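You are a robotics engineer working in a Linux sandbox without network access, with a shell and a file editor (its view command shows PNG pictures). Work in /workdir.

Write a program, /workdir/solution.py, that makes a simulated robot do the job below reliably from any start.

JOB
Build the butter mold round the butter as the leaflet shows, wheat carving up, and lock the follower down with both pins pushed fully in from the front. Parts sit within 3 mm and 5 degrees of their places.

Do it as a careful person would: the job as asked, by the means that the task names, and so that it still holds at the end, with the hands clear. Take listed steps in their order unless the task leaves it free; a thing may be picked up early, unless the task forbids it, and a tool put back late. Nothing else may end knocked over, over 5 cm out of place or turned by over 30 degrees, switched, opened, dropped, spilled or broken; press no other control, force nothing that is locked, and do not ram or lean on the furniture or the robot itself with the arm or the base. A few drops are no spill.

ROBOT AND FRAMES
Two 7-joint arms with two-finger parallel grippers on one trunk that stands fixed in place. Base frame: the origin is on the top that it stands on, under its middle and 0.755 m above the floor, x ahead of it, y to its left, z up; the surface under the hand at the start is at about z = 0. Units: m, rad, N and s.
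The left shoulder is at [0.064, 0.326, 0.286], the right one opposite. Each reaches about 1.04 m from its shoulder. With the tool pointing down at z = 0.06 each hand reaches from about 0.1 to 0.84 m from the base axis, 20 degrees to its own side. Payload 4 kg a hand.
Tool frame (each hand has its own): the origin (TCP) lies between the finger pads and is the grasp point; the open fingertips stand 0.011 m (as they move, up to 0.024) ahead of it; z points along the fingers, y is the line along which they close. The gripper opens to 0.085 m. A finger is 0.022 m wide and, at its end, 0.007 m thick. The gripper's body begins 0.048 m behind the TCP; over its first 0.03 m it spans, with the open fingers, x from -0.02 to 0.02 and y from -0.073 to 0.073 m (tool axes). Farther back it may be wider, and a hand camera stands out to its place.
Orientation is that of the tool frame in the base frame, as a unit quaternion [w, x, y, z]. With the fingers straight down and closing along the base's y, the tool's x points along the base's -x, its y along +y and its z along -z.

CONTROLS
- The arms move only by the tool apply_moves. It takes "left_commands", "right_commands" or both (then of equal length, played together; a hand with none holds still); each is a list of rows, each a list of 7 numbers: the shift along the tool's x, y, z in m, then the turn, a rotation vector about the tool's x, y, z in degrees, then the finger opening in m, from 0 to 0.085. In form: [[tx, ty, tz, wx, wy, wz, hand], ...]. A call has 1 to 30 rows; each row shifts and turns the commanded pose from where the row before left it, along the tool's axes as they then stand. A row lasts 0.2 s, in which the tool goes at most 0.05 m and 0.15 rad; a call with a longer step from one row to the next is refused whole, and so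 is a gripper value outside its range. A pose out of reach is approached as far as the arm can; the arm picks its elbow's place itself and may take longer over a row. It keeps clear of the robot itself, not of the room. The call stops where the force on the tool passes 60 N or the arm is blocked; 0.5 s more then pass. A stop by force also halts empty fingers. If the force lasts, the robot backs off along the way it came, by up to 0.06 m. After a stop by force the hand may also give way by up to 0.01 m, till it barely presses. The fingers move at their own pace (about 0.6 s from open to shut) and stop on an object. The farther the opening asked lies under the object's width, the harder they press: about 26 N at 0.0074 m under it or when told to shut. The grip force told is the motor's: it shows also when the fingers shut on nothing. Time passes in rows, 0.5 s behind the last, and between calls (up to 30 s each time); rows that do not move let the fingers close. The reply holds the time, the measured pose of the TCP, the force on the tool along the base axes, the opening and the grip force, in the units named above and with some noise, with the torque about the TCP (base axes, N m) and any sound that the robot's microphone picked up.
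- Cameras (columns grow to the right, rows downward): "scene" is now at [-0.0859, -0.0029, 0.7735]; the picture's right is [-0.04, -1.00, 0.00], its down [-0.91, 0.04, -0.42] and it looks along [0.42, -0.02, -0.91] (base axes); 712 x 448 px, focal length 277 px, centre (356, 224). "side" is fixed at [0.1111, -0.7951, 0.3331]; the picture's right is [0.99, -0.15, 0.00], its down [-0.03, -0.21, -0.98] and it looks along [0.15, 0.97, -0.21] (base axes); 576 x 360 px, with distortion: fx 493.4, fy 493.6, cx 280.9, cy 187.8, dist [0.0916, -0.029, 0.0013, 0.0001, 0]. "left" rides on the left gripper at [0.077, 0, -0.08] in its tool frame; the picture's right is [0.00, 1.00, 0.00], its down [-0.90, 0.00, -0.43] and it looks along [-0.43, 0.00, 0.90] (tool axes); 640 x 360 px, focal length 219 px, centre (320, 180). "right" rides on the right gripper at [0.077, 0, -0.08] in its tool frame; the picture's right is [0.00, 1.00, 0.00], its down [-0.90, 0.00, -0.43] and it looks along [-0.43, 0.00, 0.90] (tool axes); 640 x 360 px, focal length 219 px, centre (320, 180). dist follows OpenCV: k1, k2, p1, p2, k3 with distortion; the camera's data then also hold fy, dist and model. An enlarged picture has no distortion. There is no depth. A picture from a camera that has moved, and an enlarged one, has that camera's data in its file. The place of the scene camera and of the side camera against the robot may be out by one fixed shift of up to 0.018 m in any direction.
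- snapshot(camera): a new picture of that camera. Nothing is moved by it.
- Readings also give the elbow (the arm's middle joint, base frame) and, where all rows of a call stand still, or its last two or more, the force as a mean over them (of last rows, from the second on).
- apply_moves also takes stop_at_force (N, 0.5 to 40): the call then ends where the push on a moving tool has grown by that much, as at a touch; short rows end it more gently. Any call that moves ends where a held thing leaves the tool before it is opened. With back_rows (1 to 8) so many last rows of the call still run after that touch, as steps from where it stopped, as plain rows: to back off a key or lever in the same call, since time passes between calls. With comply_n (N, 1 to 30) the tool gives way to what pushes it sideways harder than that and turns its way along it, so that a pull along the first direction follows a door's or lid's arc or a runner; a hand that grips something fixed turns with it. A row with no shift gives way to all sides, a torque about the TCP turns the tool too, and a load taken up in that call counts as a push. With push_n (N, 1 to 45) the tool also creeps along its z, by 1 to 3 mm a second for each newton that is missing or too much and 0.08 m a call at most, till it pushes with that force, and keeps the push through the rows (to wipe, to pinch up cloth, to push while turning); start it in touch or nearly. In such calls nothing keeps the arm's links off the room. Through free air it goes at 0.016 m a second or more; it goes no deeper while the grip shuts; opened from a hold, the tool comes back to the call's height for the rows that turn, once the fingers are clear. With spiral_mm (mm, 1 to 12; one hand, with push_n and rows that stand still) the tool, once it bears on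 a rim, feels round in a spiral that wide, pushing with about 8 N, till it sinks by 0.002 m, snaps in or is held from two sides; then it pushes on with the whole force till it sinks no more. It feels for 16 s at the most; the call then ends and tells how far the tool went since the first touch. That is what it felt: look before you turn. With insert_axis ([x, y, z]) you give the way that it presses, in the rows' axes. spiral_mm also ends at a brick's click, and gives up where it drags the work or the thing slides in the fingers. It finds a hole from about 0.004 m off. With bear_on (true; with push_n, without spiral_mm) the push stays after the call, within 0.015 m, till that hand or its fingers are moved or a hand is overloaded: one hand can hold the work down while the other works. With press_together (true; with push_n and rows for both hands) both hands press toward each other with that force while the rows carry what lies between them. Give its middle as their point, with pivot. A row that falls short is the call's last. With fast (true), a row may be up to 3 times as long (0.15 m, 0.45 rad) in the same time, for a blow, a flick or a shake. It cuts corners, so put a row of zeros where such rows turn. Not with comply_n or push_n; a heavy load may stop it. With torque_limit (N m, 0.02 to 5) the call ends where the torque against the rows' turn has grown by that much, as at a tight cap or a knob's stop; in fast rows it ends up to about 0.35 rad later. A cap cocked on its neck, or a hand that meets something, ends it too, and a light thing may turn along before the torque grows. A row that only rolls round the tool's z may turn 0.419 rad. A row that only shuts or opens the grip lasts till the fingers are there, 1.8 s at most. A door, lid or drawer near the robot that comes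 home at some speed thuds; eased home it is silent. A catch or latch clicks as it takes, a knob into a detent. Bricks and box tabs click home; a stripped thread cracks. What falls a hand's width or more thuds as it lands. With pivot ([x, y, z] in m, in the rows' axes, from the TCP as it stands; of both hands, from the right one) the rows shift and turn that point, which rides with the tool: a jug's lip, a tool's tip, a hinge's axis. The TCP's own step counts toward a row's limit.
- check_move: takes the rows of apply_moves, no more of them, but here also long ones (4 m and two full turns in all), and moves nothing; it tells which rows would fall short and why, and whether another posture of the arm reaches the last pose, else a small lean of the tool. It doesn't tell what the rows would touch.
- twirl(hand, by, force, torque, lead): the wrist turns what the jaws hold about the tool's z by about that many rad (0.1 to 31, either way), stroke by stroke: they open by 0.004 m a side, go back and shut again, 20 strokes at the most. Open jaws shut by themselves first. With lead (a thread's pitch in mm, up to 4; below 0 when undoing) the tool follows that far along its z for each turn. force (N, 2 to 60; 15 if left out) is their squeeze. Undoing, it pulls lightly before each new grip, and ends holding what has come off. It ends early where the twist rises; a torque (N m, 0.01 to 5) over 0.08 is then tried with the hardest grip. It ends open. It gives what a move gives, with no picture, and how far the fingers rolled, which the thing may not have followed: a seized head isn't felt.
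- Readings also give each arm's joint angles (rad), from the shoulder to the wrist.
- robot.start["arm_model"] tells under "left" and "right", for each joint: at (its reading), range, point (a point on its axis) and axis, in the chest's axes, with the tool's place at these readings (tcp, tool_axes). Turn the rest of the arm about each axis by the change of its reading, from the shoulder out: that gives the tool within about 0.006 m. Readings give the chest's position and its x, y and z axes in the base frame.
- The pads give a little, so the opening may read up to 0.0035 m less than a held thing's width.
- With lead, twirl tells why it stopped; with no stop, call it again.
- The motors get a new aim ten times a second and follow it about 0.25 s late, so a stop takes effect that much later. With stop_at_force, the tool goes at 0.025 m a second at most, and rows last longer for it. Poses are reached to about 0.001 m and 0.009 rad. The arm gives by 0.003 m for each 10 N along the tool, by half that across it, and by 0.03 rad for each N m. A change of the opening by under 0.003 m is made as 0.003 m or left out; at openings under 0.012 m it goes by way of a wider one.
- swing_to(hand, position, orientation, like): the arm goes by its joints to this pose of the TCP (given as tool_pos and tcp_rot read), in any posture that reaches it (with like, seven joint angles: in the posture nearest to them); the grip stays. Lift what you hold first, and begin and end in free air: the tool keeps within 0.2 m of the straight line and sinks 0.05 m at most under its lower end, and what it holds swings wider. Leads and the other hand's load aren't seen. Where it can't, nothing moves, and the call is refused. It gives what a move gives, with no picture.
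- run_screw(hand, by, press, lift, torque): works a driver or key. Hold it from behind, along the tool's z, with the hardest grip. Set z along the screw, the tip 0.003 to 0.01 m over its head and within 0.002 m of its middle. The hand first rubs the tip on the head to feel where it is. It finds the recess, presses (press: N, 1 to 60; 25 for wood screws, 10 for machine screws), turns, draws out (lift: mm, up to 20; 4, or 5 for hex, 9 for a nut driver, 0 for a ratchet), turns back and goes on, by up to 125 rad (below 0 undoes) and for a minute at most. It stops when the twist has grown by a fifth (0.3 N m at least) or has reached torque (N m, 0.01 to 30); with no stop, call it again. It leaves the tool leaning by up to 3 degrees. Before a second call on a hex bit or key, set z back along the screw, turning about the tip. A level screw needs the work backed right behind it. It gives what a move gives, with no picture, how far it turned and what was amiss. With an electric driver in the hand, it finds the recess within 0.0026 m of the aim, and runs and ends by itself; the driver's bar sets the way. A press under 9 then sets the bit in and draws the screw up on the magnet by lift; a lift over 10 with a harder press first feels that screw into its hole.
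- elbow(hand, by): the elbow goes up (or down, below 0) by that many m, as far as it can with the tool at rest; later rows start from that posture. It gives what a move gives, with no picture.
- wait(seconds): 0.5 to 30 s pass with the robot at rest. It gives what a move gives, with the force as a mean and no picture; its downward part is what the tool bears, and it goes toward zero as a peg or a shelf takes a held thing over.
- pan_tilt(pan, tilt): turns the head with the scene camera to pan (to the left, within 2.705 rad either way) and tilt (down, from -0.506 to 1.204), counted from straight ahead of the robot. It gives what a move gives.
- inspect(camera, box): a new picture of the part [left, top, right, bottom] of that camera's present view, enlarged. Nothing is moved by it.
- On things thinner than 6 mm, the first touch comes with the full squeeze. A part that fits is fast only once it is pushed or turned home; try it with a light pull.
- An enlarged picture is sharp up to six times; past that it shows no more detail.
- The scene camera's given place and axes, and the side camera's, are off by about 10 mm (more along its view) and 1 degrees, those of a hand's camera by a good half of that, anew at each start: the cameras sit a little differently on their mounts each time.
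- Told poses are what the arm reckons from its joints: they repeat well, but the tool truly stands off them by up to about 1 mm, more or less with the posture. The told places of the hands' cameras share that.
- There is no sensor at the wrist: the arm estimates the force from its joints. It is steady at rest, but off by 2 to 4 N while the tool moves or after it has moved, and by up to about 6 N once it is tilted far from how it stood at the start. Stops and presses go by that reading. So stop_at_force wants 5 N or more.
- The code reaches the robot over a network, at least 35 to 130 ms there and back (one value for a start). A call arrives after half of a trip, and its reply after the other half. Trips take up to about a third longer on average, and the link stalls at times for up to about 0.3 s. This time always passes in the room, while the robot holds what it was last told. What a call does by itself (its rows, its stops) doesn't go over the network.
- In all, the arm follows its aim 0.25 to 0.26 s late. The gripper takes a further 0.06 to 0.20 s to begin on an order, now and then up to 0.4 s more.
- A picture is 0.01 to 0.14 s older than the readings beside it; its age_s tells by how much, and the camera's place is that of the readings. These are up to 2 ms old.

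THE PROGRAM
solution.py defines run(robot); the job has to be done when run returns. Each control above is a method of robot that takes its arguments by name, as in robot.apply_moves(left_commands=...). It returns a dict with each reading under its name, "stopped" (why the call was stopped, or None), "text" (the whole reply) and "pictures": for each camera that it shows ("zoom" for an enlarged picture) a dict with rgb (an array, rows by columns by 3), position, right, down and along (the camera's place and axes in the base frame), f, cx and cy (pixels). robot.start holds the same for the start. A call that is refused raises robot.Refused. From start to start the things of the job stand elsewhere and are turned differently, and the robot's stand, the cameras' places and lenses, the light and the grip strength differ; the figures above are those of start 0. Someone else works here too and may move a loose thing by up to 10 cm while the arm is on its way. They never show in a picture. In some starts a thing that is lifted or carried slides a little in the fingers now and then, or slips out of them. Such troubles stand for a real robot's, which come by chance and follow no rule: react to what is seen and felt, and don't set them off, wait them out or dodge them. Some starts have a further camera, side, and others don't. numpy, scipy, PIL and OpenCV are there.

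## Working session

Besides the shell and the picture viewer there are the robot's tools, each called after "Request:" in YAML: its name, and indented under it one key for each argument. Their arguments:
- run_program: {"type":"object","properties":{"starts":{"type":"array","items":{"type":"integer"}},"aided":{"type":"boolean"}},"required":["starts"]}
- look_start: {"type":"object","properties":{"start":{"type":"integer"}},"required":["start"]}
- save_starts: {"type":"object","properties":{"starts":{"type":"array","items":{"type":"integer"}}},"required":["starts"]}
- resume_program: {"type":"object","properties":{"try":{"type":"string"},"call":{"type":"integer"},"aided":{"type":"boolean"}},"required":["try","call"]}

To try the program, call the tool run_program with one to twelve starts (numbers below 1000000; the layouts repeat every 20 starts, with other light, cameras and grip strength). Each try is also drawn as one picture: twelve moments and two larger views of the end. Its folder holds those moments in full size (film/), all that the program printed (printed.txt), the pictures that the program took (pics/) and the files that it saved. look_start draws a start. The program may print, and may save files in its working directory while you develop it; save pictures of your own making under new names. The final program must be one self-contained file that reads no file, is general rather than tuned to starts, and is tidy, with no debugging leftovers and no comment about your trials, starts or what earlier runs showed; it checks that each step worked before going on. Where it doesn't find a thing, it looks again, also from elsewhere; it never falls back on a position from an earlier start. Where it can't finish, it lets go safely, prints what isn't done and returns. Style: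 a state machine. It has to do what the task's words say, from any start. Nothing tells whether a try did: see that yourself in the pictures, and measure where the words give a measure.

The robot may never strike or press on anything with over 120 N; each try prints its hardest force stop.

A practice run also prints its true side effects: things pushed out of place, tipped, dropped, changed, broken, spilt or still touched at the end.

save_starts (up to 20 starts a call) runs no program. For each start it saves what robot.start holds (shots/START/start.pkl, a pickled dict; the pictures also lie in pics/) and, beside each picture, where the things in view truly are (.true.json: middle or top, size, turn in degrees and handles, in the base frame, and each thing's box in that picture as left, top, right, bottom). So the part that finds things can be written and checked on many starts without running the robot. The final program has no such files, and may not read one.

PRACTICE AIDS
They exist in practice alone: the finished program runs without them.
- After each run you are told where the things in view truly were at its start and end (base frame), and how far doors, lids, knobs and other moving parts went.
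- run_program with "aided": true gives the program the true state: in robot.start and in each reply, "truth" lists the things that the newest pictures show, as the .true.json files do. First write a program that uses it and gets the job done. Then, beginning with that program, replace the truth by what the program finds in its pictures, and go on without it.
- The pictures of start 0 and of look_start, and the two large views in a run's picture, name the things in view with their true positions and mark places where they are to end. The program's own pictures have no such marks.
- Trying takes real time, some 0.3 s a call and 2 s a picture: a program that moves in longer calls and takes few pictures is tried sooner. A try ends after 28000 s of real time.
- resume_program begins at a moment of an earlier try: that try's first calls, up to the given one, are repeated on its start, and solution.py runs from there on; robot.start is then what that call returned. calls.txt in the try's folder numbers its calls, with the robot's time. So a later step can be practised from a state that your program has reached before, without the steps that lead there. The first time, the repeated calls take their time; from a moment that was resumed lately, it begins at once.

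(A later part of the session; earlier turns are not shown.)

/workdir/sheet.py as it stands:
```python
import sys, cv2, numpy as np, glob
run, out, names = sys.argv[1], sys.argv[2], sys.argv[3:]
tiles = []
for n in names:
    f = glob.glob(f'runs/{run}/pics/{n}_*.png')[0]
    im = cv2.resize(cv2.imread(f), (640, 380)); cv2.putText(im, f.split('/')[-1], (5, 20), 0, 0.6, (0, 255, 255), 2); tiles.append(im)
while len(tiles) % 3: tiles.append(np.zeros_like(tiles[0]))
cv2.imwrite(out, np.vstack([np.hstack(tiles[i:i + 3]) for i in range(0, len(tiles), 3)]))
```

View /workdir/runs/062_start813/film.png

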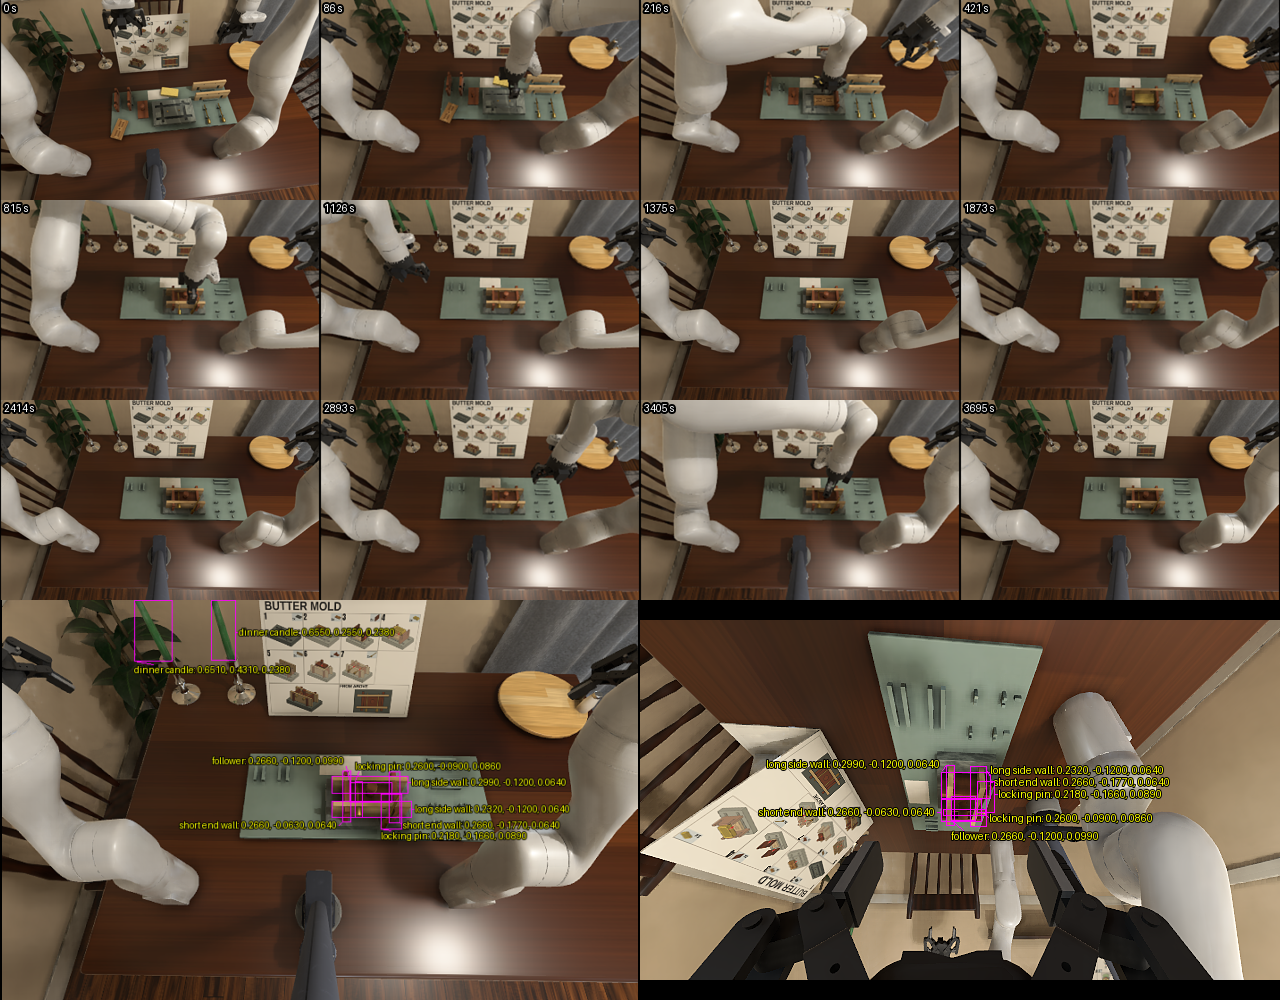

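```bash
cd /workdir; awk '$2>560 && $2<1150 && $4!="check_move" {printf "%s %s %s | ", $1,$2,$4} END{print ""}' runs/062_start813/calls.txt; ls runs/062_start813/pics/*.png | sed 's/.*\///' | awk -F_ '$1>=380 && $1<=640' | tr '\n' ' '
```

```text
325 562.2 apply_moves | 326 562.2 inspect | 327 564.6 apply_moves | 328 564.7 snapshot | 329 565.9 apply_moves | 330 567.0 apply_moves | 331 570.8 apply_moves | 333 572.4 apply_moves | 334 572.4 snapshot | 335 572.7 inspect | 336 572.8 inspect | 337 576.4 apply_moves | 338 576.5 snapshot | 339 576.8 inspect | 340 576.8 inspect | 341 581.0 apply_moves | 342 581.0 snapshot | 343 581.3 inspect | 344 581.4 inspect | 345 588.3 apply_moves | 346 589.3 apply_moves | 347 590.6 apply_moves | 348 592.0 apply_moves | 350 595.6 apply_moves | 351 595.7 snapshot | 352 596.0 inspect | 353 596.1 inspect | 355 600.7 apply_moves | 356 602.3 apply_moves | 357 606.4 apply_moves | 358 608.4 apply_moves | 359 609.5 apply_moves | 361 613.0 apply_moves | 362 613.0 snapshot | 363 613.3 inspect | 364 613.4 inspect | 365 621.1 apply_moves | 366 622.9 apply_moves | 367 624.4 apply_moves | 368 624.5 inspect | 370 630.4 apply_moves | 371 630.5 inspect | 372 636.0 apply_moves | 373 640.1 apply_moves | 374 640.2 inspect | 375 647.0 apply_moves | 376 647.7 apply_moves | 377 648.7 apply_moves | 378 650.0 apply_moves | 388 654.4 apply_moves | 389 654.4 inspect | 390 659.6 apply_moves | 391 663.3 apply_moves | 392 667.0 apply_moves | 393 667.8 apply_moves | 394 668.7 apply_moves | 395 670.1 apply_moves | 407 676.6 apply_moves | 408 677.5 apply_moves | 409 677.6 inspect | 410 683.8 apply_moves | 411 688.3 apply_moves | 412 688.4 inspect | 413 690.8 apply_moves | 414 690.8 snapshot | 415 692.0 apply_moves | 416 693.2 apply_moves | 417 696.7 apply_moves | 419 698.3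 apply_moves | 420 698.4 snapshot | 421 698.7 inspect | 422 698.8 inspect | 423 703.1 apply_moves | 424 703.2 snapshot | 425 707.2 inspect | 426 707.3 inspect | 427 712.6 apply_moves | 428 712.6 snapshot | 429 716.5 inspect | 430 716.6 inspect | 431 722.5 apply_moves | 432 723.6 apply_moves | 433 725.0 apply_moves | 434 726.4 apply_moves | 436 730.4 apply_moves | 437 730.4 snapshot | 438 734.8 inspect | 439 734.9 inspect | 441 741.6 apply_moves | 442 741.7 snapshot | 443 742.0 inspect | 444 742.1 inspect | 446 746.8 apply_moves | 447 746.8 snapshot | 448 747.1 inspect | 449 747.2 inspect | 450 753.3 apply_moves | 451 754.6 apply_moves | 452 756.3 apply_moves | 454 762.9 apply_moves | 455 765.9 apply_moves | 456 765.9 snapshot | 458 769.1 apply_moves | 459 769.2 snapshot | 461 772.4 apply_moves | 462 772.5 snapshot | 464 775.7 apply_moves | 465 775.7 snapshot | 466 801.4 apply_moves | 467 802.1 apply_moves | 468 807.8 swing_to | 469 807.9 inspect | 471 815.0 apply_moves | 472 815.0 snapshot | 473 815.4 inspect | 474 815.4 inspect | 475 822.8 apply_moves | 477 829.4 apply_moves | 478 832.6 apply_moves | 479 832.6 snapshot | 481 836.2 apply_moves | 482 836.3 snapshot | 484 839.7 apply_moves | 485 839.7 snapshot | 487 843.1 apply_moves | 488 843.2 snapshot | 489 867.4 apply_moves | 490 867.5 inspect | 492 886.9 apply_moves | 493 887.0 inspect | 494 888.3 apply_moves | 495 891.7 apply_moves | 496 891.7 inspect | 497 894.1 apply_moves | 498 894.2 snapshot | 499 895.4 apply_moves | 501 897.0 apply_moves | 502 897.0 snapshot | 503 897.3 inspect | 504 897.4 inspect | 505 902.8 apply_moves | 506 903.7 apply_moves | 507 905.1 apply_moves | 508 906.4 apply_moves | 510 910.0 apply_moves | 511 910.1 snapshot | 512 910.4 inspect | 513 910.5 inspect | 515 915.1 apply_moves | 516 916.6 apply_moves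 | 517 920.8 apply_moves | 518 922.7 apply_moves | 519 923.9 apply_moves | 521 927.2 apply_moves | 522 927.3 snapshot | 523 927.6 inspect | 524 927.7 inspect | 525 935.4 apply_moves | 526 936.8 apply_moves | 527 938.3 apply_moves | 528 938.4 inspect | 530 973.1 apply_moves | 531 973.2 inspect | 532 981.3 apply_moves | 533 982.7 apply_moves | 535 989.3 apply_moves | 536 992.5 apply_moves | 537 992.5 snapshot | 539 995.9 apply_moves | 540 996.0 snapshot | 542 999.4 apply_moves | 543 999.4 snapshot | 545 1002.8 apply_moves | 546 1002.9 snapshot | 547 1024.5 apply_moves | 548 1025.3 apply_moves | 549 1030.9 swing_to | 550 1031.0 inspect | 551 1031.6 inspect | 552 1061.7 snapshot | 554 1095.5 apply_moves | 555 1095.5 snapshot | 557 1127.9 apply_moves | 558 1128.0 snapshot | 
380_zoom.png 382_left.png 383_zoom.png 384_zoom.png 392_left.png 393_zoom.png 394_zoom.png 403_left.png 404_zoom.png 405_zoom.png 410_zoom.png 413_zoom.png 416_zoom.png 432_zoom.png 452_zoom.png 455_zoom.png 458_left.png 464_left.png 465_zoom.png 466_zoom.png 468_left.png 469_zoom.png 470_zoom.png 472_left.png 473_zoom.png 474_zoom.png 482_left.png 483_zoom.png 484_zoom.png 487_left.png 488_zoom.png 489_zoom.png 492_left.png 493_zoom.png 494_zoom.png 501_left.png 505_left.png 508_left.png 511_left.png 515_zoom.png 519_left.png 520_zoom.png 521_zoom.png 526_left.png 529_left.png 532_left.png 535_left.png 538_zoom.png 541_zoom.png 544_zoom.png 546_left.png 550_left.png 551_zoom.png 552_zoom.png 559_left.png 560_zoom.png 561_zoom.png 571_left.png 572_zoom.png 573_zoom.png 577_zoom.png 581_zoom.png 587_left.png 590_left.png 593_left.png 596_left.png 601_zoom.png 602_zoom.png 603_scene.png 606_left.png 610_left.png 613_left.png 618_right.png 621_right.png 625_right.png 630_left.png 634_left.png 637_left.png 640_left.png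 
```

```bash
cd /workdir; python sheet.py 062_start813 /tmp/s813.png 464 465 466 472 473 474 482 483 484 492 493 494; python sheet.py 062_start813 /tmp/s813b.png 515 519 521 541 544 546 550 551 552 559 560 561;  python sheet.py 062_start813 /tmp/s813c.png 571 572 573 577 581 587 590 593 596
```

```text
(no output)
```

View /tmp/s813.png

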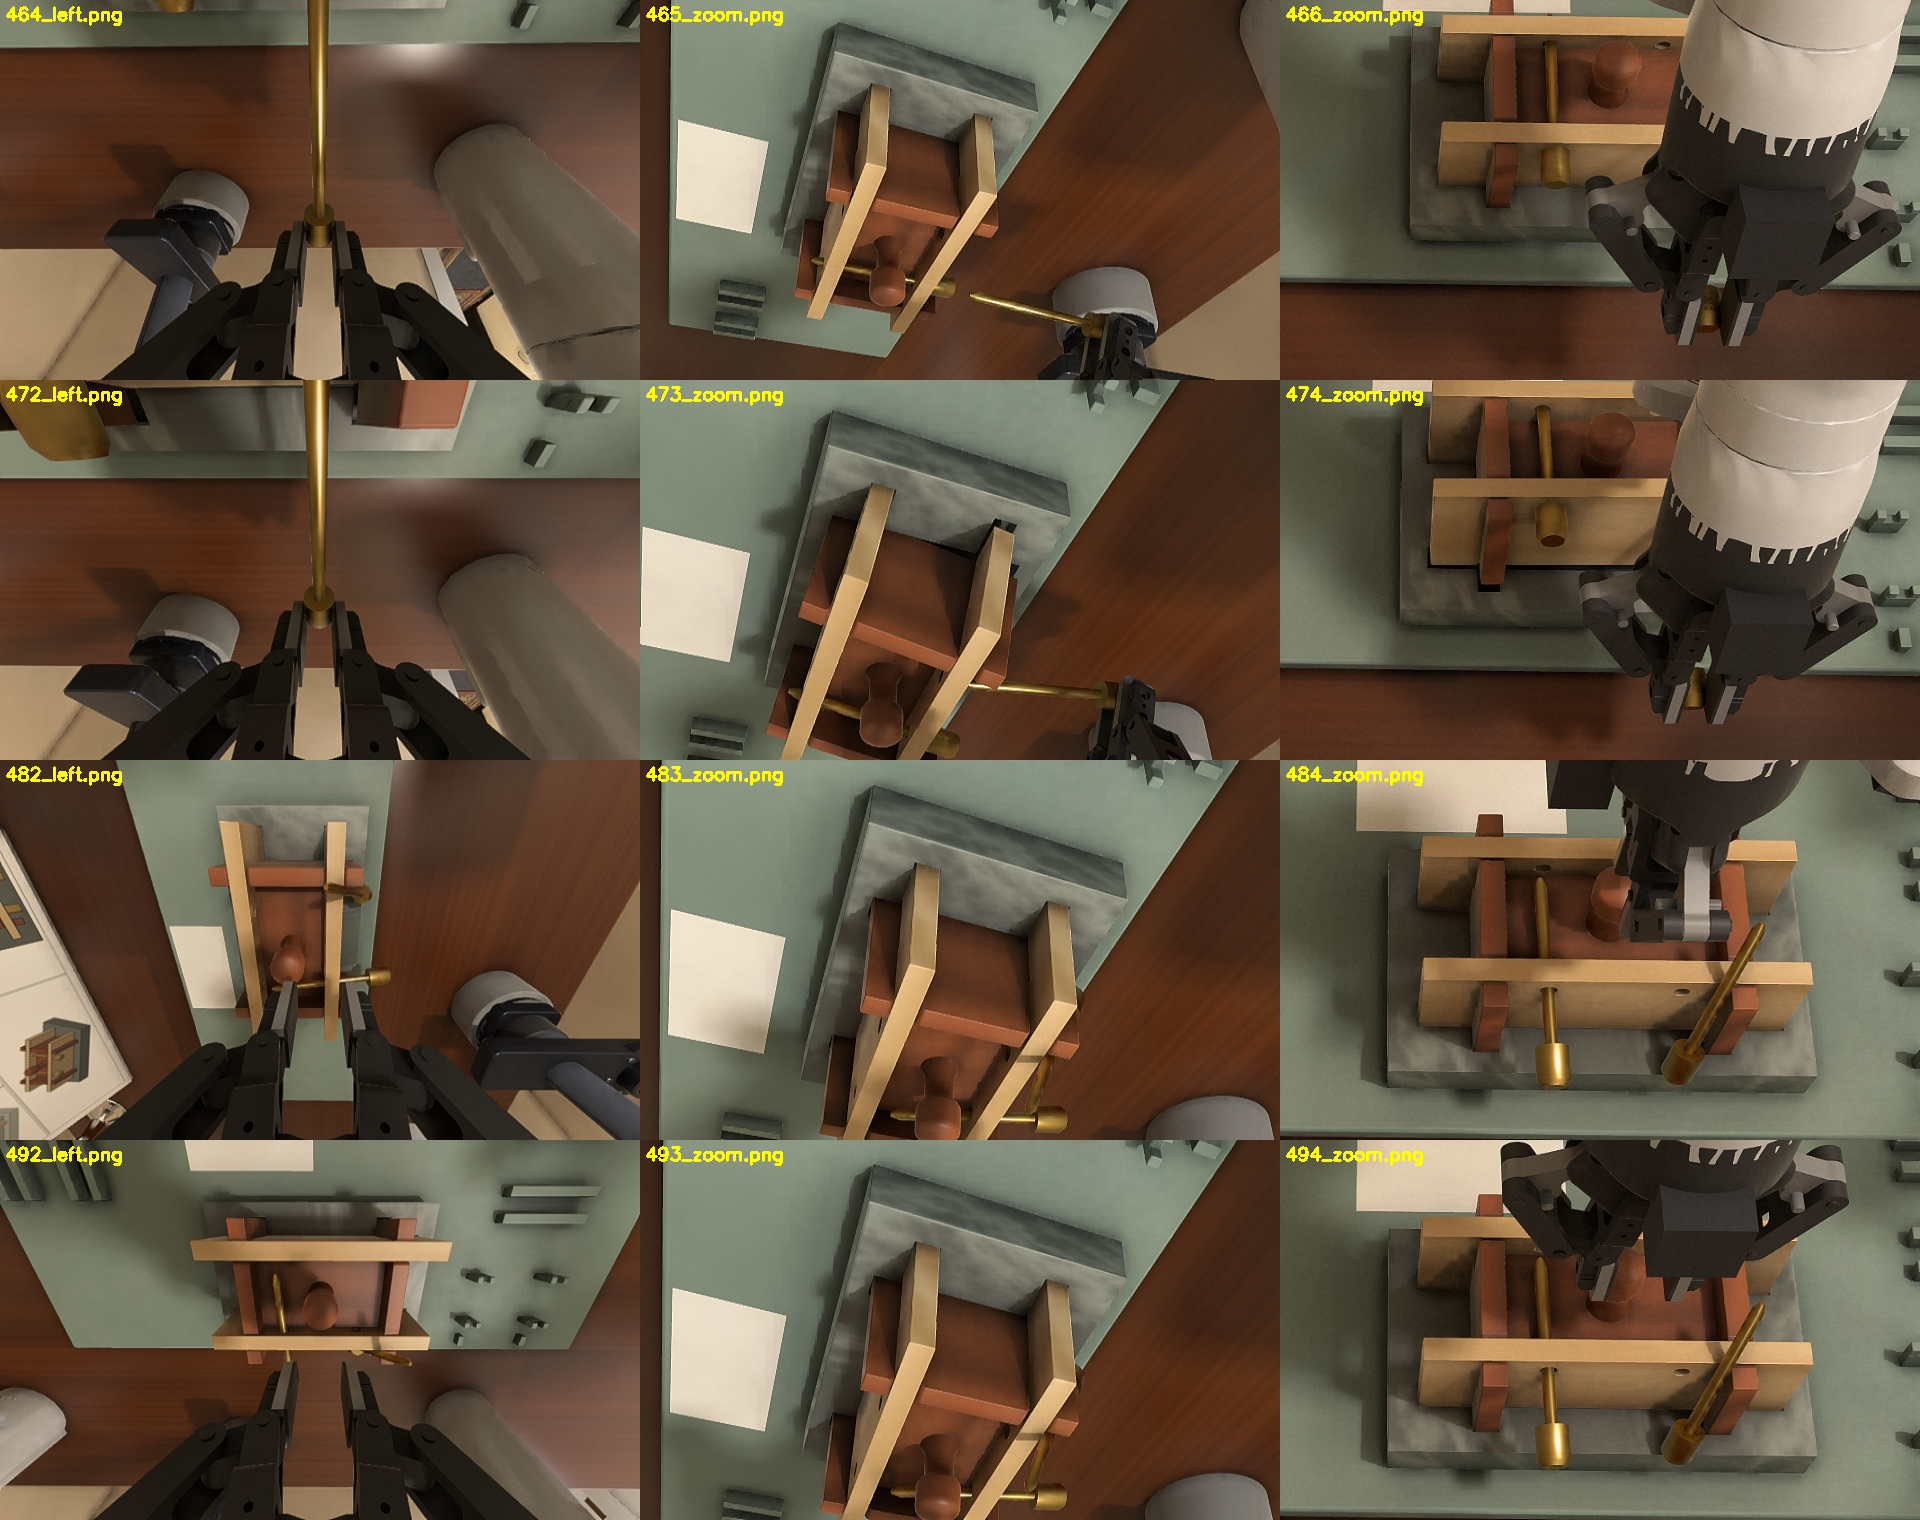

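View /tmp/s813b.png

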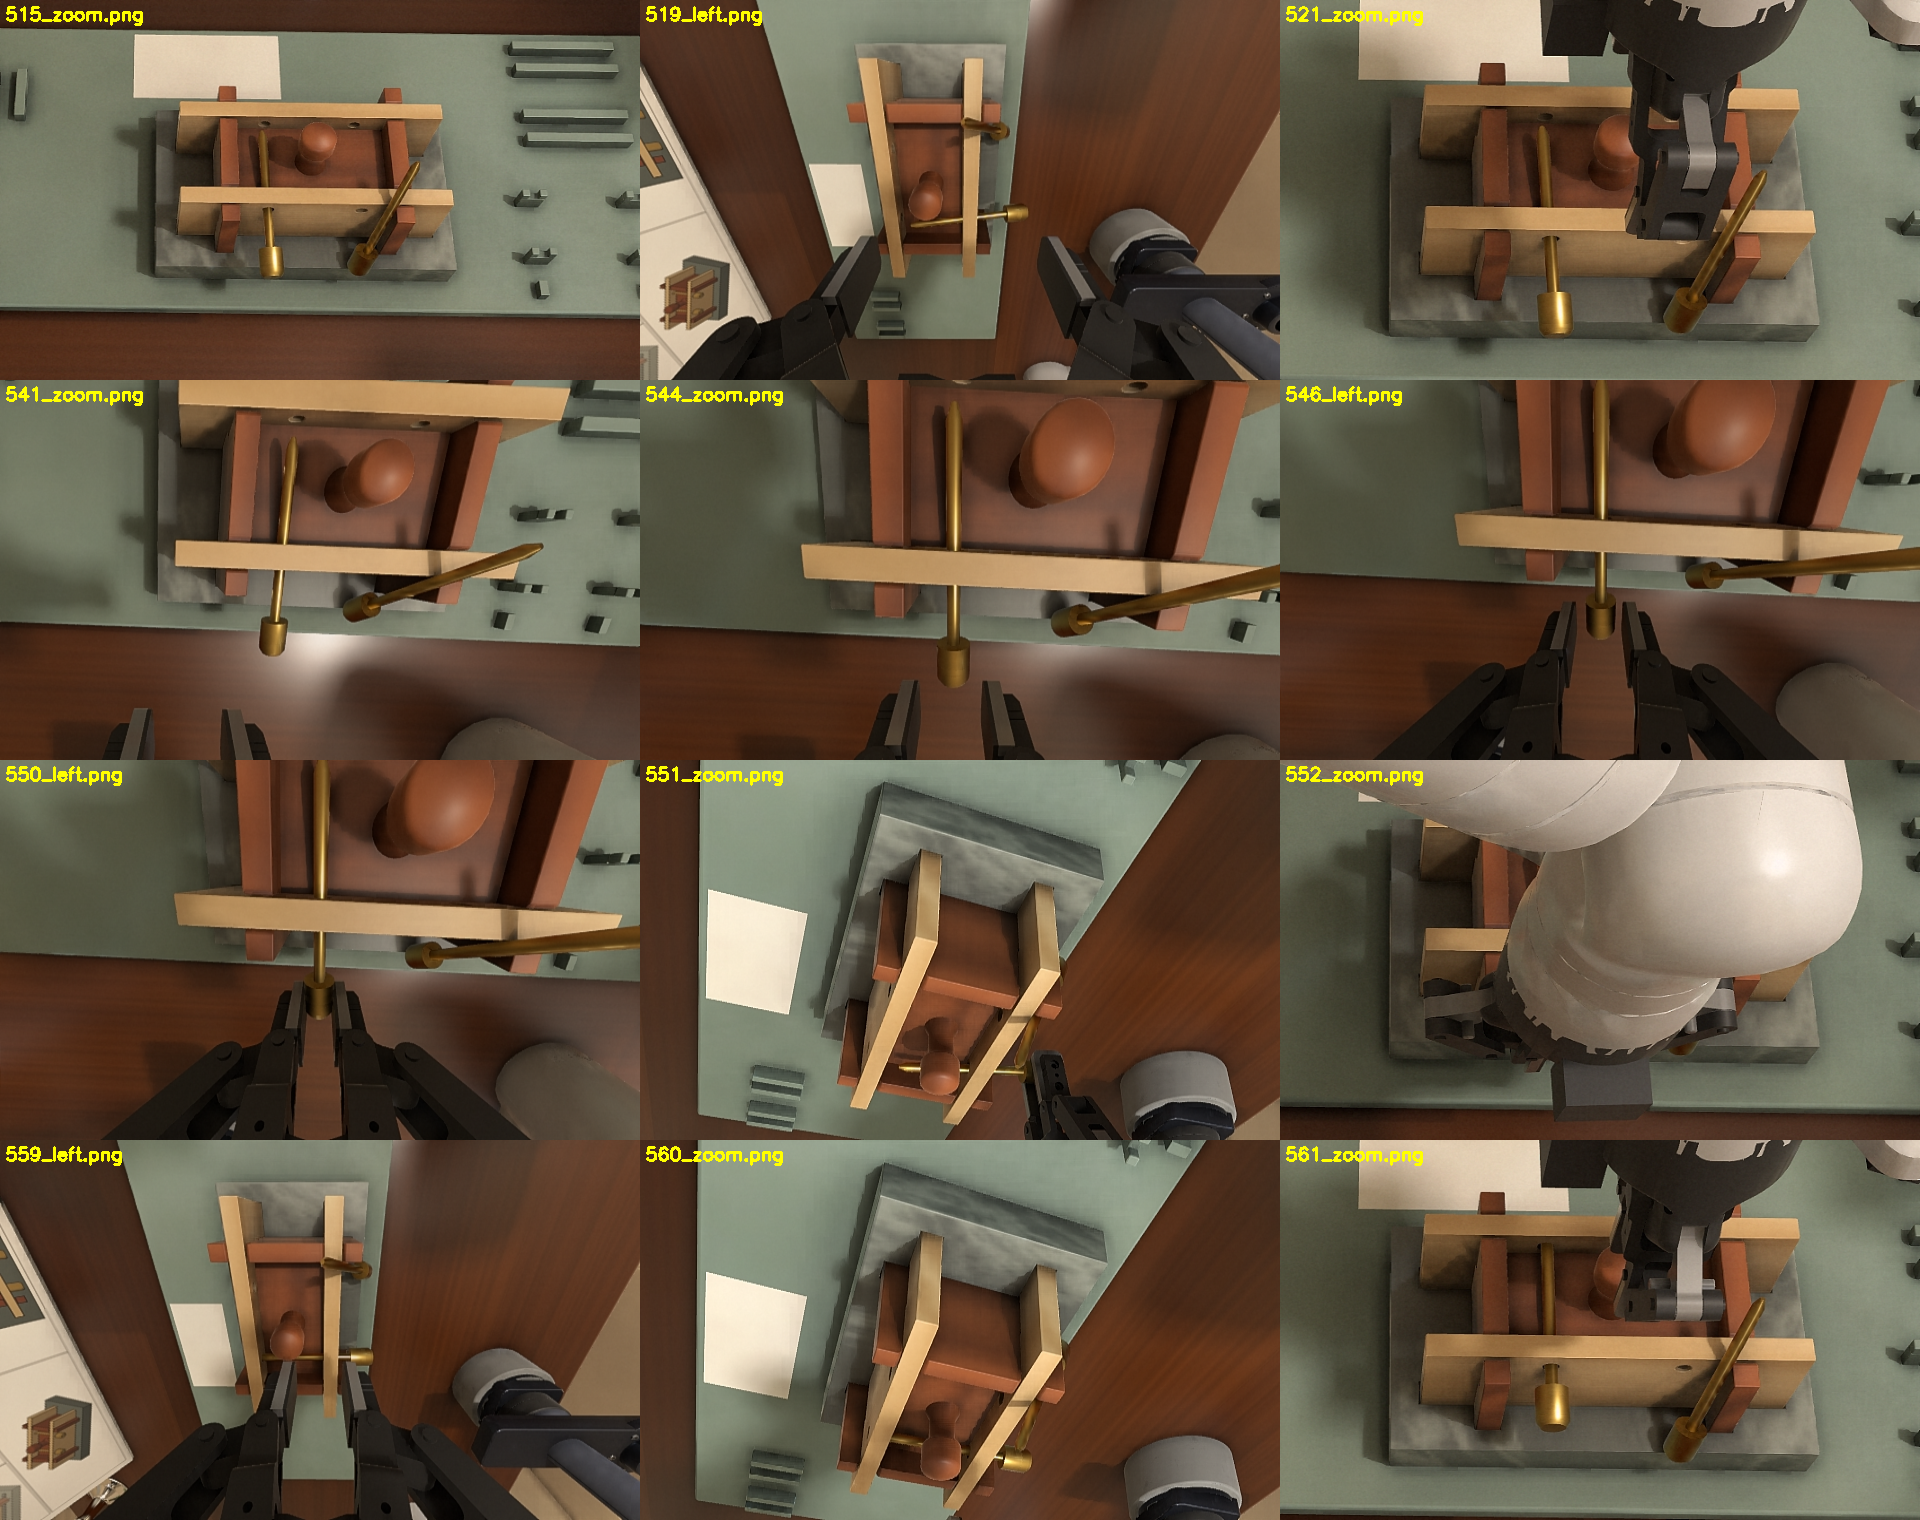

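```bash
cd /workdir; python sheet.py 062_start813 /tmp/s813.png 455 458 464 468 469 470 472 473 474; cat t6.py; cat src/b_vision.py
```

```text
import pickle,glob,json,sys,time
for f in ('a_geom','b_vision','c_kit','d_robot','e_job'): exec(compile(open(f'/workdir/src/{f}.py').read(),f,'exec'))
from mont import mont
np.set_printoptions(precision=2,suppress=True,linewidth=200)
K6=np.array([1e3,1e3,1e3,57.296,57.296,57.296])
KINDS={k.name:k for k in (SLAB,BLOCK,SHORT,LONG,BUTTER,FOLLOWER,PIN)}
def unpack(d):
    rgb=cv2.imdecode(d['png'],1); P=d['pose']
    v=View(dict(rgb=rgb,position=P[:3,3],right=P[:3,0],down=P[:3,1],along=P[:3,2],f=d['f'],cx=d['centre'][0]+.5,cy=d['centre'][1]+.5),covers=d['covers'],grey=d['grey']); v.raw=rgb
    return v
def load(run,n):
    d=pickle.load(open(glob.glob(f'/workdir/runs/{run}*/fit{n}.pkl')[0],'rb')); d['views']=[unpack(v) for v in d['views']]; d['kind']=KINDS[d['kind']]; return d
def draw(view,items,k=1,gain=1.2,solids=(),crop=None):
    im=cv2.resize(np.clip(view.raw[...,::-1].astype(float)*gain,0,255).astype(np.uint8),None,fx=k,fy=k,interpolation=cv2.INTER_CUBIC)
    for i,(shape,T) in enumerate(items):
        P,_,_=view.outline(shape,T,solids)
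        for u in view.project(apply(T,P)): cv2.circle(im,tuple(np.round((u+0.5)*k-0.5).astype(int).tolist()),1 if k>1 else 0,[(0,255,0),(255,0,255),(255,255,0)][i%3],-1)
    return im
def ptxt(pose):
    e = Rotation.from_matrix(pose[:3, :3]).as_euler('ZYX', degrees=True)
    return f'{pose[:3, 3] * 1000} {e}'
def show(run,ns,name,k=1):
    ims=[]
    for n in ns:
        d=load(run,n)
        for v in d['views']: ims.append(draw(v,[(d['kind'].shape,d['pose'])],k,solids=d['solids']))
    H=max(i.shape[0] for i in ims); W=max(i.shape[1] for i in ims); c=2 if len(ims)>1 else 1; r=(len(ims)+c-1)//c
    out=np.zeros((r*H,c*W,3),np.uint8)
    for i,im in enumerate(ims): out[i//c*H:i//c*H+im.shape[0],i%c*W:i%c*W+im.shape[1]]=im
    cv2.imwrite(f'/workdir/v/{name}.png',out)


# ---------------------------------------------------------------- pictures

# Brightness and two colour differences; the latter weigh more, as shadows and gloss barely change them.
OPPONENT = np.array([[0.4, 0.4, 0.4], [2, -2, 0], [0, 2, -2]], np.float32).T


def tint_of(colours):
    """A colour without its brightness: log of red over green, and of green over blue."""
    return -np.diff(np.log(colours + 0.02), axis=-1)


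class View:
    """A picture with its camera's pose; `mount` corrects the told pose, in the camera's axes."""

    def __init__(self, picture, mount=np.eye(4), covers=(), grey=(0.0, 0.0)):
        axes = np.stack([picture['right'], picture['down'], picture['along']], 1)
        self.pose = frame(picture['position'], Rotation.from_matrix(axes).as_matrix()) @ mount
        self.f, self.centre = picture['f'], np.array([picture['cx'], picture['cy']]) - 0.5
        self.image = cv2.GaussianBlur(picture['rgb'].astype(np.float32) / 255, (0, 0), 0.7)
        self.covers, self.grey = list(covers), grey

    @property
    def eye(self):
        return self.pose[:3, 3]

    def pixels(self, local):
        return self.centre + self.f * local[..., :2] / np.maximum(local[..., 2:], 1e-4)

    def project(self, points):
        return self.pixels((points - self.eye) @ self.pose[:3, :3])

    def sample(self, pixels, image=None):
        flat = np.clip(pixels, -9999, 9999).astype(np.float32).reshape(len(pixels), -1, 2)
        values = cv2.remap(self.image if image is None else image, flat[..., 0], flat[..., 1],
                           cv2.INTER_LINEAR, borderMode=cv2.BORDER_REPLICATE)
        return values.reshape(*pixels.shape[:-1], -1)

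    def in_frame(self, pixels):
        return ((pixels > 3) & (pixels < np.array(self.image.shape[1::-1]) - 4)).all(-1)

    def shows(self, points, solids=()):
        """Which points lie in the picture with nothing known in front of them."""
        shown = self.in_frame(self.project(points))
        for pose, boxes in [*self.covers, *solids]:
            if shown.any():
                shown[shown] = ~hidden(apply(inv(pose), points[shown]), apply(inv(pose), self.eye), boxes)
        return shown

    def outline(self, shape, pose, solids=()):
        """The shape's edge points that should show: their places, directions and normals in the picture."""
        points, ways = shape.outline(apply(inv(pose), self.eye))
        shown = self.shows(apply(pose, points), solids)
        points, ways = points[shown], ways[shown]
        along = unit(self.project(apply(pose, points + 1e-4 * ways)) - self.project(apply(pose, points)))
        return points, ways, along[:, ::-1] * [1, -1]

    def pixels_per_m(self, pose):
        return self.f / np.linalg.norm(pose[:3, 3] - self.eye)

    def likeness(self, colours, tint):
        """How well colours match a tint (0 to 1), allowing for the camera's cast, for shades and for glare."""
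        if tint is None:
            return np.ones(colours.shape[:-1])
        seen = tint_of(colours) - self.grey
        palest = np.interp(colours.mean(-1), (0.4, 0.55), (0.6, 0.19 / np.linalg.norm(tint)))
        depth = np.clip(seen @ tint / np.dot(tint, tint), palest, 1.5)
        return np.exp(-0.5 * (((seen - depth[..., None] * tint) / 0.08) ** 2).sum(-1))

    def yellows(self, tint):
        """A copy that only shows, in that tint, where the picture is yellow: brass without its gloss."""
        red, green, blue = np.moveaxis(self.image * np.exp([-self.grey[0], 0, self.grey[1]]), -1, 0)
        yellow = (green - blue - 0.45 * np.maximum(red - green, 0)) / (0.05 + np.minimum(green, 0.25)) / 0.45
        yellow = cv2.morphologyEx(np.clip(yellow, 0, 1), cv2.MORPH_CLOSE, np.ones((5, 5)))
        view = copy.copy(self)
        view.image = (0.3 + yellow[..., None] * (0.6 * np.exp([tint[0], 0, -tint[1]]) - 0.3)).astype(np.float32)
        view.grey = (0.0, 0.0)
        return view

    def nearest_edges(self, pixels, normals, reach):
        """Look for an edge along each normal: how far off it lies, and how clear it is (0 to 1)."""
        offsets = np.arange(-np.ceil(reach) - 2, np.ceil(reach) + 3)
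        across = offsets[:, None, None] * normals[:, None, None]
        along = np.arange(-2, 3)[:, None] * (normals[:, ::-1] * [1, -1])[:, None, None]
        profile = self.sample(pixels[:, None, None] + across + along).mean(2)
        slope = np.linalg.norm((profile[:, 2:] - profile[:, :-2]) @ OPPONENT, axis=-1) / 2
        contrast = (slope / (0.1 + profile[:, 1:-1].mean(-1)))[:, 1:-1]
        before, peak, after = slope[:, :-2], slope[:, 1:-1], slope[:, 2:]
        places = offsets[2:-2] + 0.5 * (before - after) / np.minimum(before - 2 * peak + after, -1e-9)
        merit = ((peak > before) & (peak >= after) & (contrast > 0.012)) * np.sqrt(contrast)
        merit *= np.exp(-0.5 * np.minimum((places / (0.6 * reach)) ** 2, 50))
        best = np.arange(len(pixels)), merit.argmax(1)
        return np.clip(places[best], -reach - 1, reach + 1), (merit[best] > 0) * np.minimum(contrast[best] / 0.05, 1)


def fit(shape, pose, views, doubt, reach, solids=(), mount_doubt=np.zeros(6)):
    """Move a shape onto the edges in the pictures, from up to `reach` (m) away.

    `doubt` and `mount_doubt` say how far the shape, and the views' common camera on its mount,
    may be off. Gives the shape's pose and corrects the views.
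    """
    scale = np.r_[doubt, mount_doubt]
    free = np.flatnonzero(scale)
    cameras, state = [view.pose for view in views], np.zeros(12)

    def placed(values):
        return pose @ twist(values[:6] * scale[:6]), twist(values[6:] * scale[6:])

    for width in np.geomspace(reach, 0.8 * MM, 6):
        current, matches = placed(state)[0], []
        for view, camera in zip(views, cameras):
            points, _, normals = view.outline(shape, current, solids)
            if len(points) > 4:
                span = np.clip(width * view.pixels_per_m(current), 2.5, 40)
                pixels = view.project(apply(current, points))
                offsets, clear = view.nearest_edges(pixels, normals, span)
                matches.append((view, inv(camera), points, normals, pixels + offsets[:, None] * normals, clear, span))
        if not matches:
            break
        clear = np.concatenate([match[5] for match in matches])
        spans = np.concatenate([np.full(len(match[2]), match[6]) for match in matches])

        def misses(values):
            thing, mount = placed(values)
            return np.concatenate([
                ((found - view.pixels(apply(inv(mount) @ camera @ thing, points))) * normals).sum(1)
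                for view, camera, points, normals, found, _, _ in matches])

        miss = misses(state)
        slopes = np.stack([(miss - misses(state + 1e-3 * np.eye(12)[k])) / 1e-3 for k in free], 1)
        for softness in (0.6, 0.4, 0.25, 0.2, 0.2):
            weights = clear / (1 + (miss / (softness * spans)) ** 2) ** 2 / (0.5 * spans) ** 2
            step = np.linalg.solve(slopes.T @ (slopes * weights[:, None]) + np.eye(len(free)),
                                   slopes.T @ (weights * miss) - state[free])
            state[free] += step
            miss = miss - slopes @ step
        for view, camera in zip(views, cameras):
            view.pose = camera @ placed(state)[1]
    return placed(state)[0]


def support(shape, pose, views, solids=()):
    """How well the pictures bear out the shape's edges (0 to 1), in each of its three directions."""
    totals, counts = np.zeros(3), np.zeros(3)
    for view in views:
        points, ways, normals = view.outline(shape, pose, solids)
        if len(points):
            span = max(1.2, 0.8 * MM * view.pixels_per_m(pose))
            offsets, clear = view.nearest_edges(view.project(apply(pose, points)), normals, span)
            totals += np.bincount(np.abs(ways).argmax(1), clear * np.exp(-0.5 * (offsets / span) ** 2), 3)
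            counts += np.bincount(np.abs(ways).argmax(1), minlength=3)
    if counts.sum() < 20:
        return 0.0
    return np.exp(np.average(np.log((totals + 0.5) / (counts + 0.5)), weights=np.sqrt(counts)))


def spot(view, plan, height, tint, middle, extent, count):
    """The likeliest places, around a middle, of a level outline of that height and tint.

    The outline is a row of rectangles (x of the middle, length, width), in mm.
    """
    cell, plan = 1.5 * MM, np.array(plan) * MM
    radius = np.hypot(np.abs(plan[:, 0]) + plan[:, 1] / 2, plan[:, 2] / 2).max()
    xs, ys = (np.arange(-half - radius, half + radius, cell) for half in extent)
    grid = np.stack(np.meshgrid(middle[0] + xs, middle[1] + ys, [height], indexing='ij'), -1)[:, :, 0]
    pixels = view.project(grid)
    blur = max(0.3, 0.4 * cell * view.pixels_per_m(shift(*middle[:2], height)))
    level = view.sample(pixels, cv2.GaussianBlur(view.image, (0, 0), blur))
    shown = view.in_frame(pixels).astype(np.float32)
    tinted = (view.likeness(level, tint) * shown).astype(np.float32)
    slopes = np.stack(np.gradient(level @ OPPONENT, axis=(0, 1))) * (shown / (0.1 + level.mean(-1)))[..., None]
    tensor = np.einsum('ixyc,jxyc->ijxy', slopes, slopes)
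    reach = int(radius / cell) + 2
    cells = np.stack(np.mgrid[-reach:reach + 1, -reach:reach + 1], -1)[:, :, None] * cell

    def mean_over(image, masks):
        means = [cv2.filter2D(image, -1, (mask / mask.sum()).astype(np.float32), borderType=cv2.BORDER_CONSTANT)
                 for mask in np.moveaxis(masks, -1, 0)]
        return np.mean(means, axis=0)

    yaws, scores = np.arange(0, 360 if plan[:, 0].any() else 180, 3), []
    for yaw in yaws:
        axes = turn('z', yaw)[:2, :2].astype(np.float32)
        beyond = np.abs(cells @ axes - plan[:, :2] * [1, 0]) - plan[:, 1:] / 2
        steep = np.sqrt(np.abs(np.einsum('ia,ja,ijxy->axy', axes, axes, tensor)))
        score = mean_over(tinted, (beyond < 0).all(-1))
        for a in (0, 1):
            lines = cv2.dilate(np.clip((steep[a] - steep[1 - a]) / 0.08, 0, 1), np.ones((3, 3)))
            score *= 0.15 + mean_over(lines, (np.abs(beyond[..., a]) < 0.75 * cell) & (beyond[..., 1 - a] < 0))
        scores.append(score)
    best, turns, places = np.max(scores, 0), yaws[np.argmax(scores, 0)], []
    least = 0.3 * best.max()
    while len(places) < count and best.max() > least:
        i, j = np.unravel_index(best.argmax(), best.shape)
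        places.append(shift(*grid[i, j, :2]) @ turn('z', turns[i, j]))
        best[max(0, i - 6):i + 7, max(0, j - 6):j + 7] = 0
    return places


def tinted_space(views, tint, grid, board, solids):
    """How far (0 to 1) each point of a grid has the tint in all the views that show it, two at least.

    Beyond the board's corners a tint counts for less, where the table has it too.
    """
    values = []
    for view in views:
        tinted = view.likeness(view.image, tint).astype(np.float32)
        table = cv2.fillConvexPoly(np.ones_like(tinted), view.project(board).astype(np.int32), 0) > 0
        tinted[table] = np.minimum(tinted[table], max(0.4, 1 - 2 * np.median(np.r_[0, tinted[table]])))
        values.append(view.sample(view.project(grid), cv2.GaussianBlur(tinted, (0, 0), 0.8))[..., 0])
    values, space = np.array(values), np.zeros(grid.shape[:-1])
    likely = (values > 0.25).sum(0) >= 2
    shown = np.array([view.shows(grid[likely], solids) for view in views])
    space[likely] = (shown.sum(0) >= 2) * np.prod((values[:, likely] + 0.02) ** shown, 0) ** (1 / shown.sum(0).clip(1))
    return space


def hunt(shape, tint, views, middle, board, solids, count=40):
    """Poses around a middle, turned any way, in which a shape just fills the space of its tint; the best first."""
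    cell, corner, random = 3 * MM, np.array([middle[0] - 0.19, middle[1] - 0.19, 0]), np.random.default_rng(0)
    grid = corner + cell * np.moveaxis(np.indices((128, 128, 52)), 0, -1)
    space = tinted_space(views, tint, grid, board, solids)
    weights = ndimage.gaussian_filter(np.maximum(space - 0.45, 0), 2).ravel() ** 2 + 1e-12
    inside, outside = random.choice(cloud(shape.boxes), 100), random.choice(shape.halo, 80)
    points, signs = np.vstack([inside, outside]), np.r_[np.full(100, 1 / 100), np.full(80, -0.6 / 80)]
    centre = inside.mean(0)

    def scores(places, turns):
        spots = places[:, None] + (points - centre) @ turns.as_matrix().swapaxes(1, 2)
        return ndimage.map_coordinates(space, np.moveaxis(spots - corner, -1, 0) / cell, order=1) @ signs

    places = random.choice(grid.reshape(-1, 3), 12 * count, p=weights / weights.sum())
    turns = Rotation.from_quat(random.normal(size=(len(places), 4)))
    for number, stride in zip(np.geomspace(len(places), count, 40).astype(int), np.geomspace(1, 0.05, 40)):
        strides = stride * np.linspace(0, 1, 30).repeat(len(places))[:, None]
        tried = np.tile(np.arange(len(places)), 30)
        places = places[tried] + 0.02 * strides * random.normal(size=(len(tried), 3))
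        turns = turns[tried] * Rotation.from_rotvec(0.6 * strides * random.normal(size=(len(tried), 3)))
        score = scores(places, turns).reshape(30, -1)
        best = (score.argmax(0) * score.shape[1] + np.arange(score.shape[1]))[np.argsort(-score.max(0))[:number]]
        places, turns = places[best], turns[best]
    return [frame(place, turned) @ shift(*-centre) for place, turned in zip(places, turns.as_matrix())]


def belief(shape, tint, pose, views, solids=()):
    """How sure it is (0 to 1) that a thing of that shape and tint is at that pose."""
    points, likeness = apply(pose, shape.core), []
    for view in views:
        shown = view.shows(points, solids)
        if shown.any():
            likeness += list(view.likeness(view.sample(view.project(points[shown])), tint))
    return support(shape, pose, views, solids) * min(1.0, np.sum(likeness) / max(len(likeness), 10) / 0.7)


def lone_belief(shape, tint, pose, views, solids=()):
    """The belief in a thing that lies by itself: less, as far as its tint goes on past its outline."""
    rim, spill = apply(pose, cloud(shape.bulk + [-3 * MM, 3 * MM], 0.008)), []
    for view in views if tint else ():
        beside = view.shows(rim + 0.15 * unit(rim - view.eye), [*solids, (pose, shape.bulk + [-1.5 * MM, 1.5 * MM])])
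        if beside.any():
            spill += list(view.likeness(view.sample(view.project(rim[beside])), tint))
    return belief(shape, tint, pose, views, solids) * (1 - 0.3 * np.sum(spill) / max(len(spill), 10))
```

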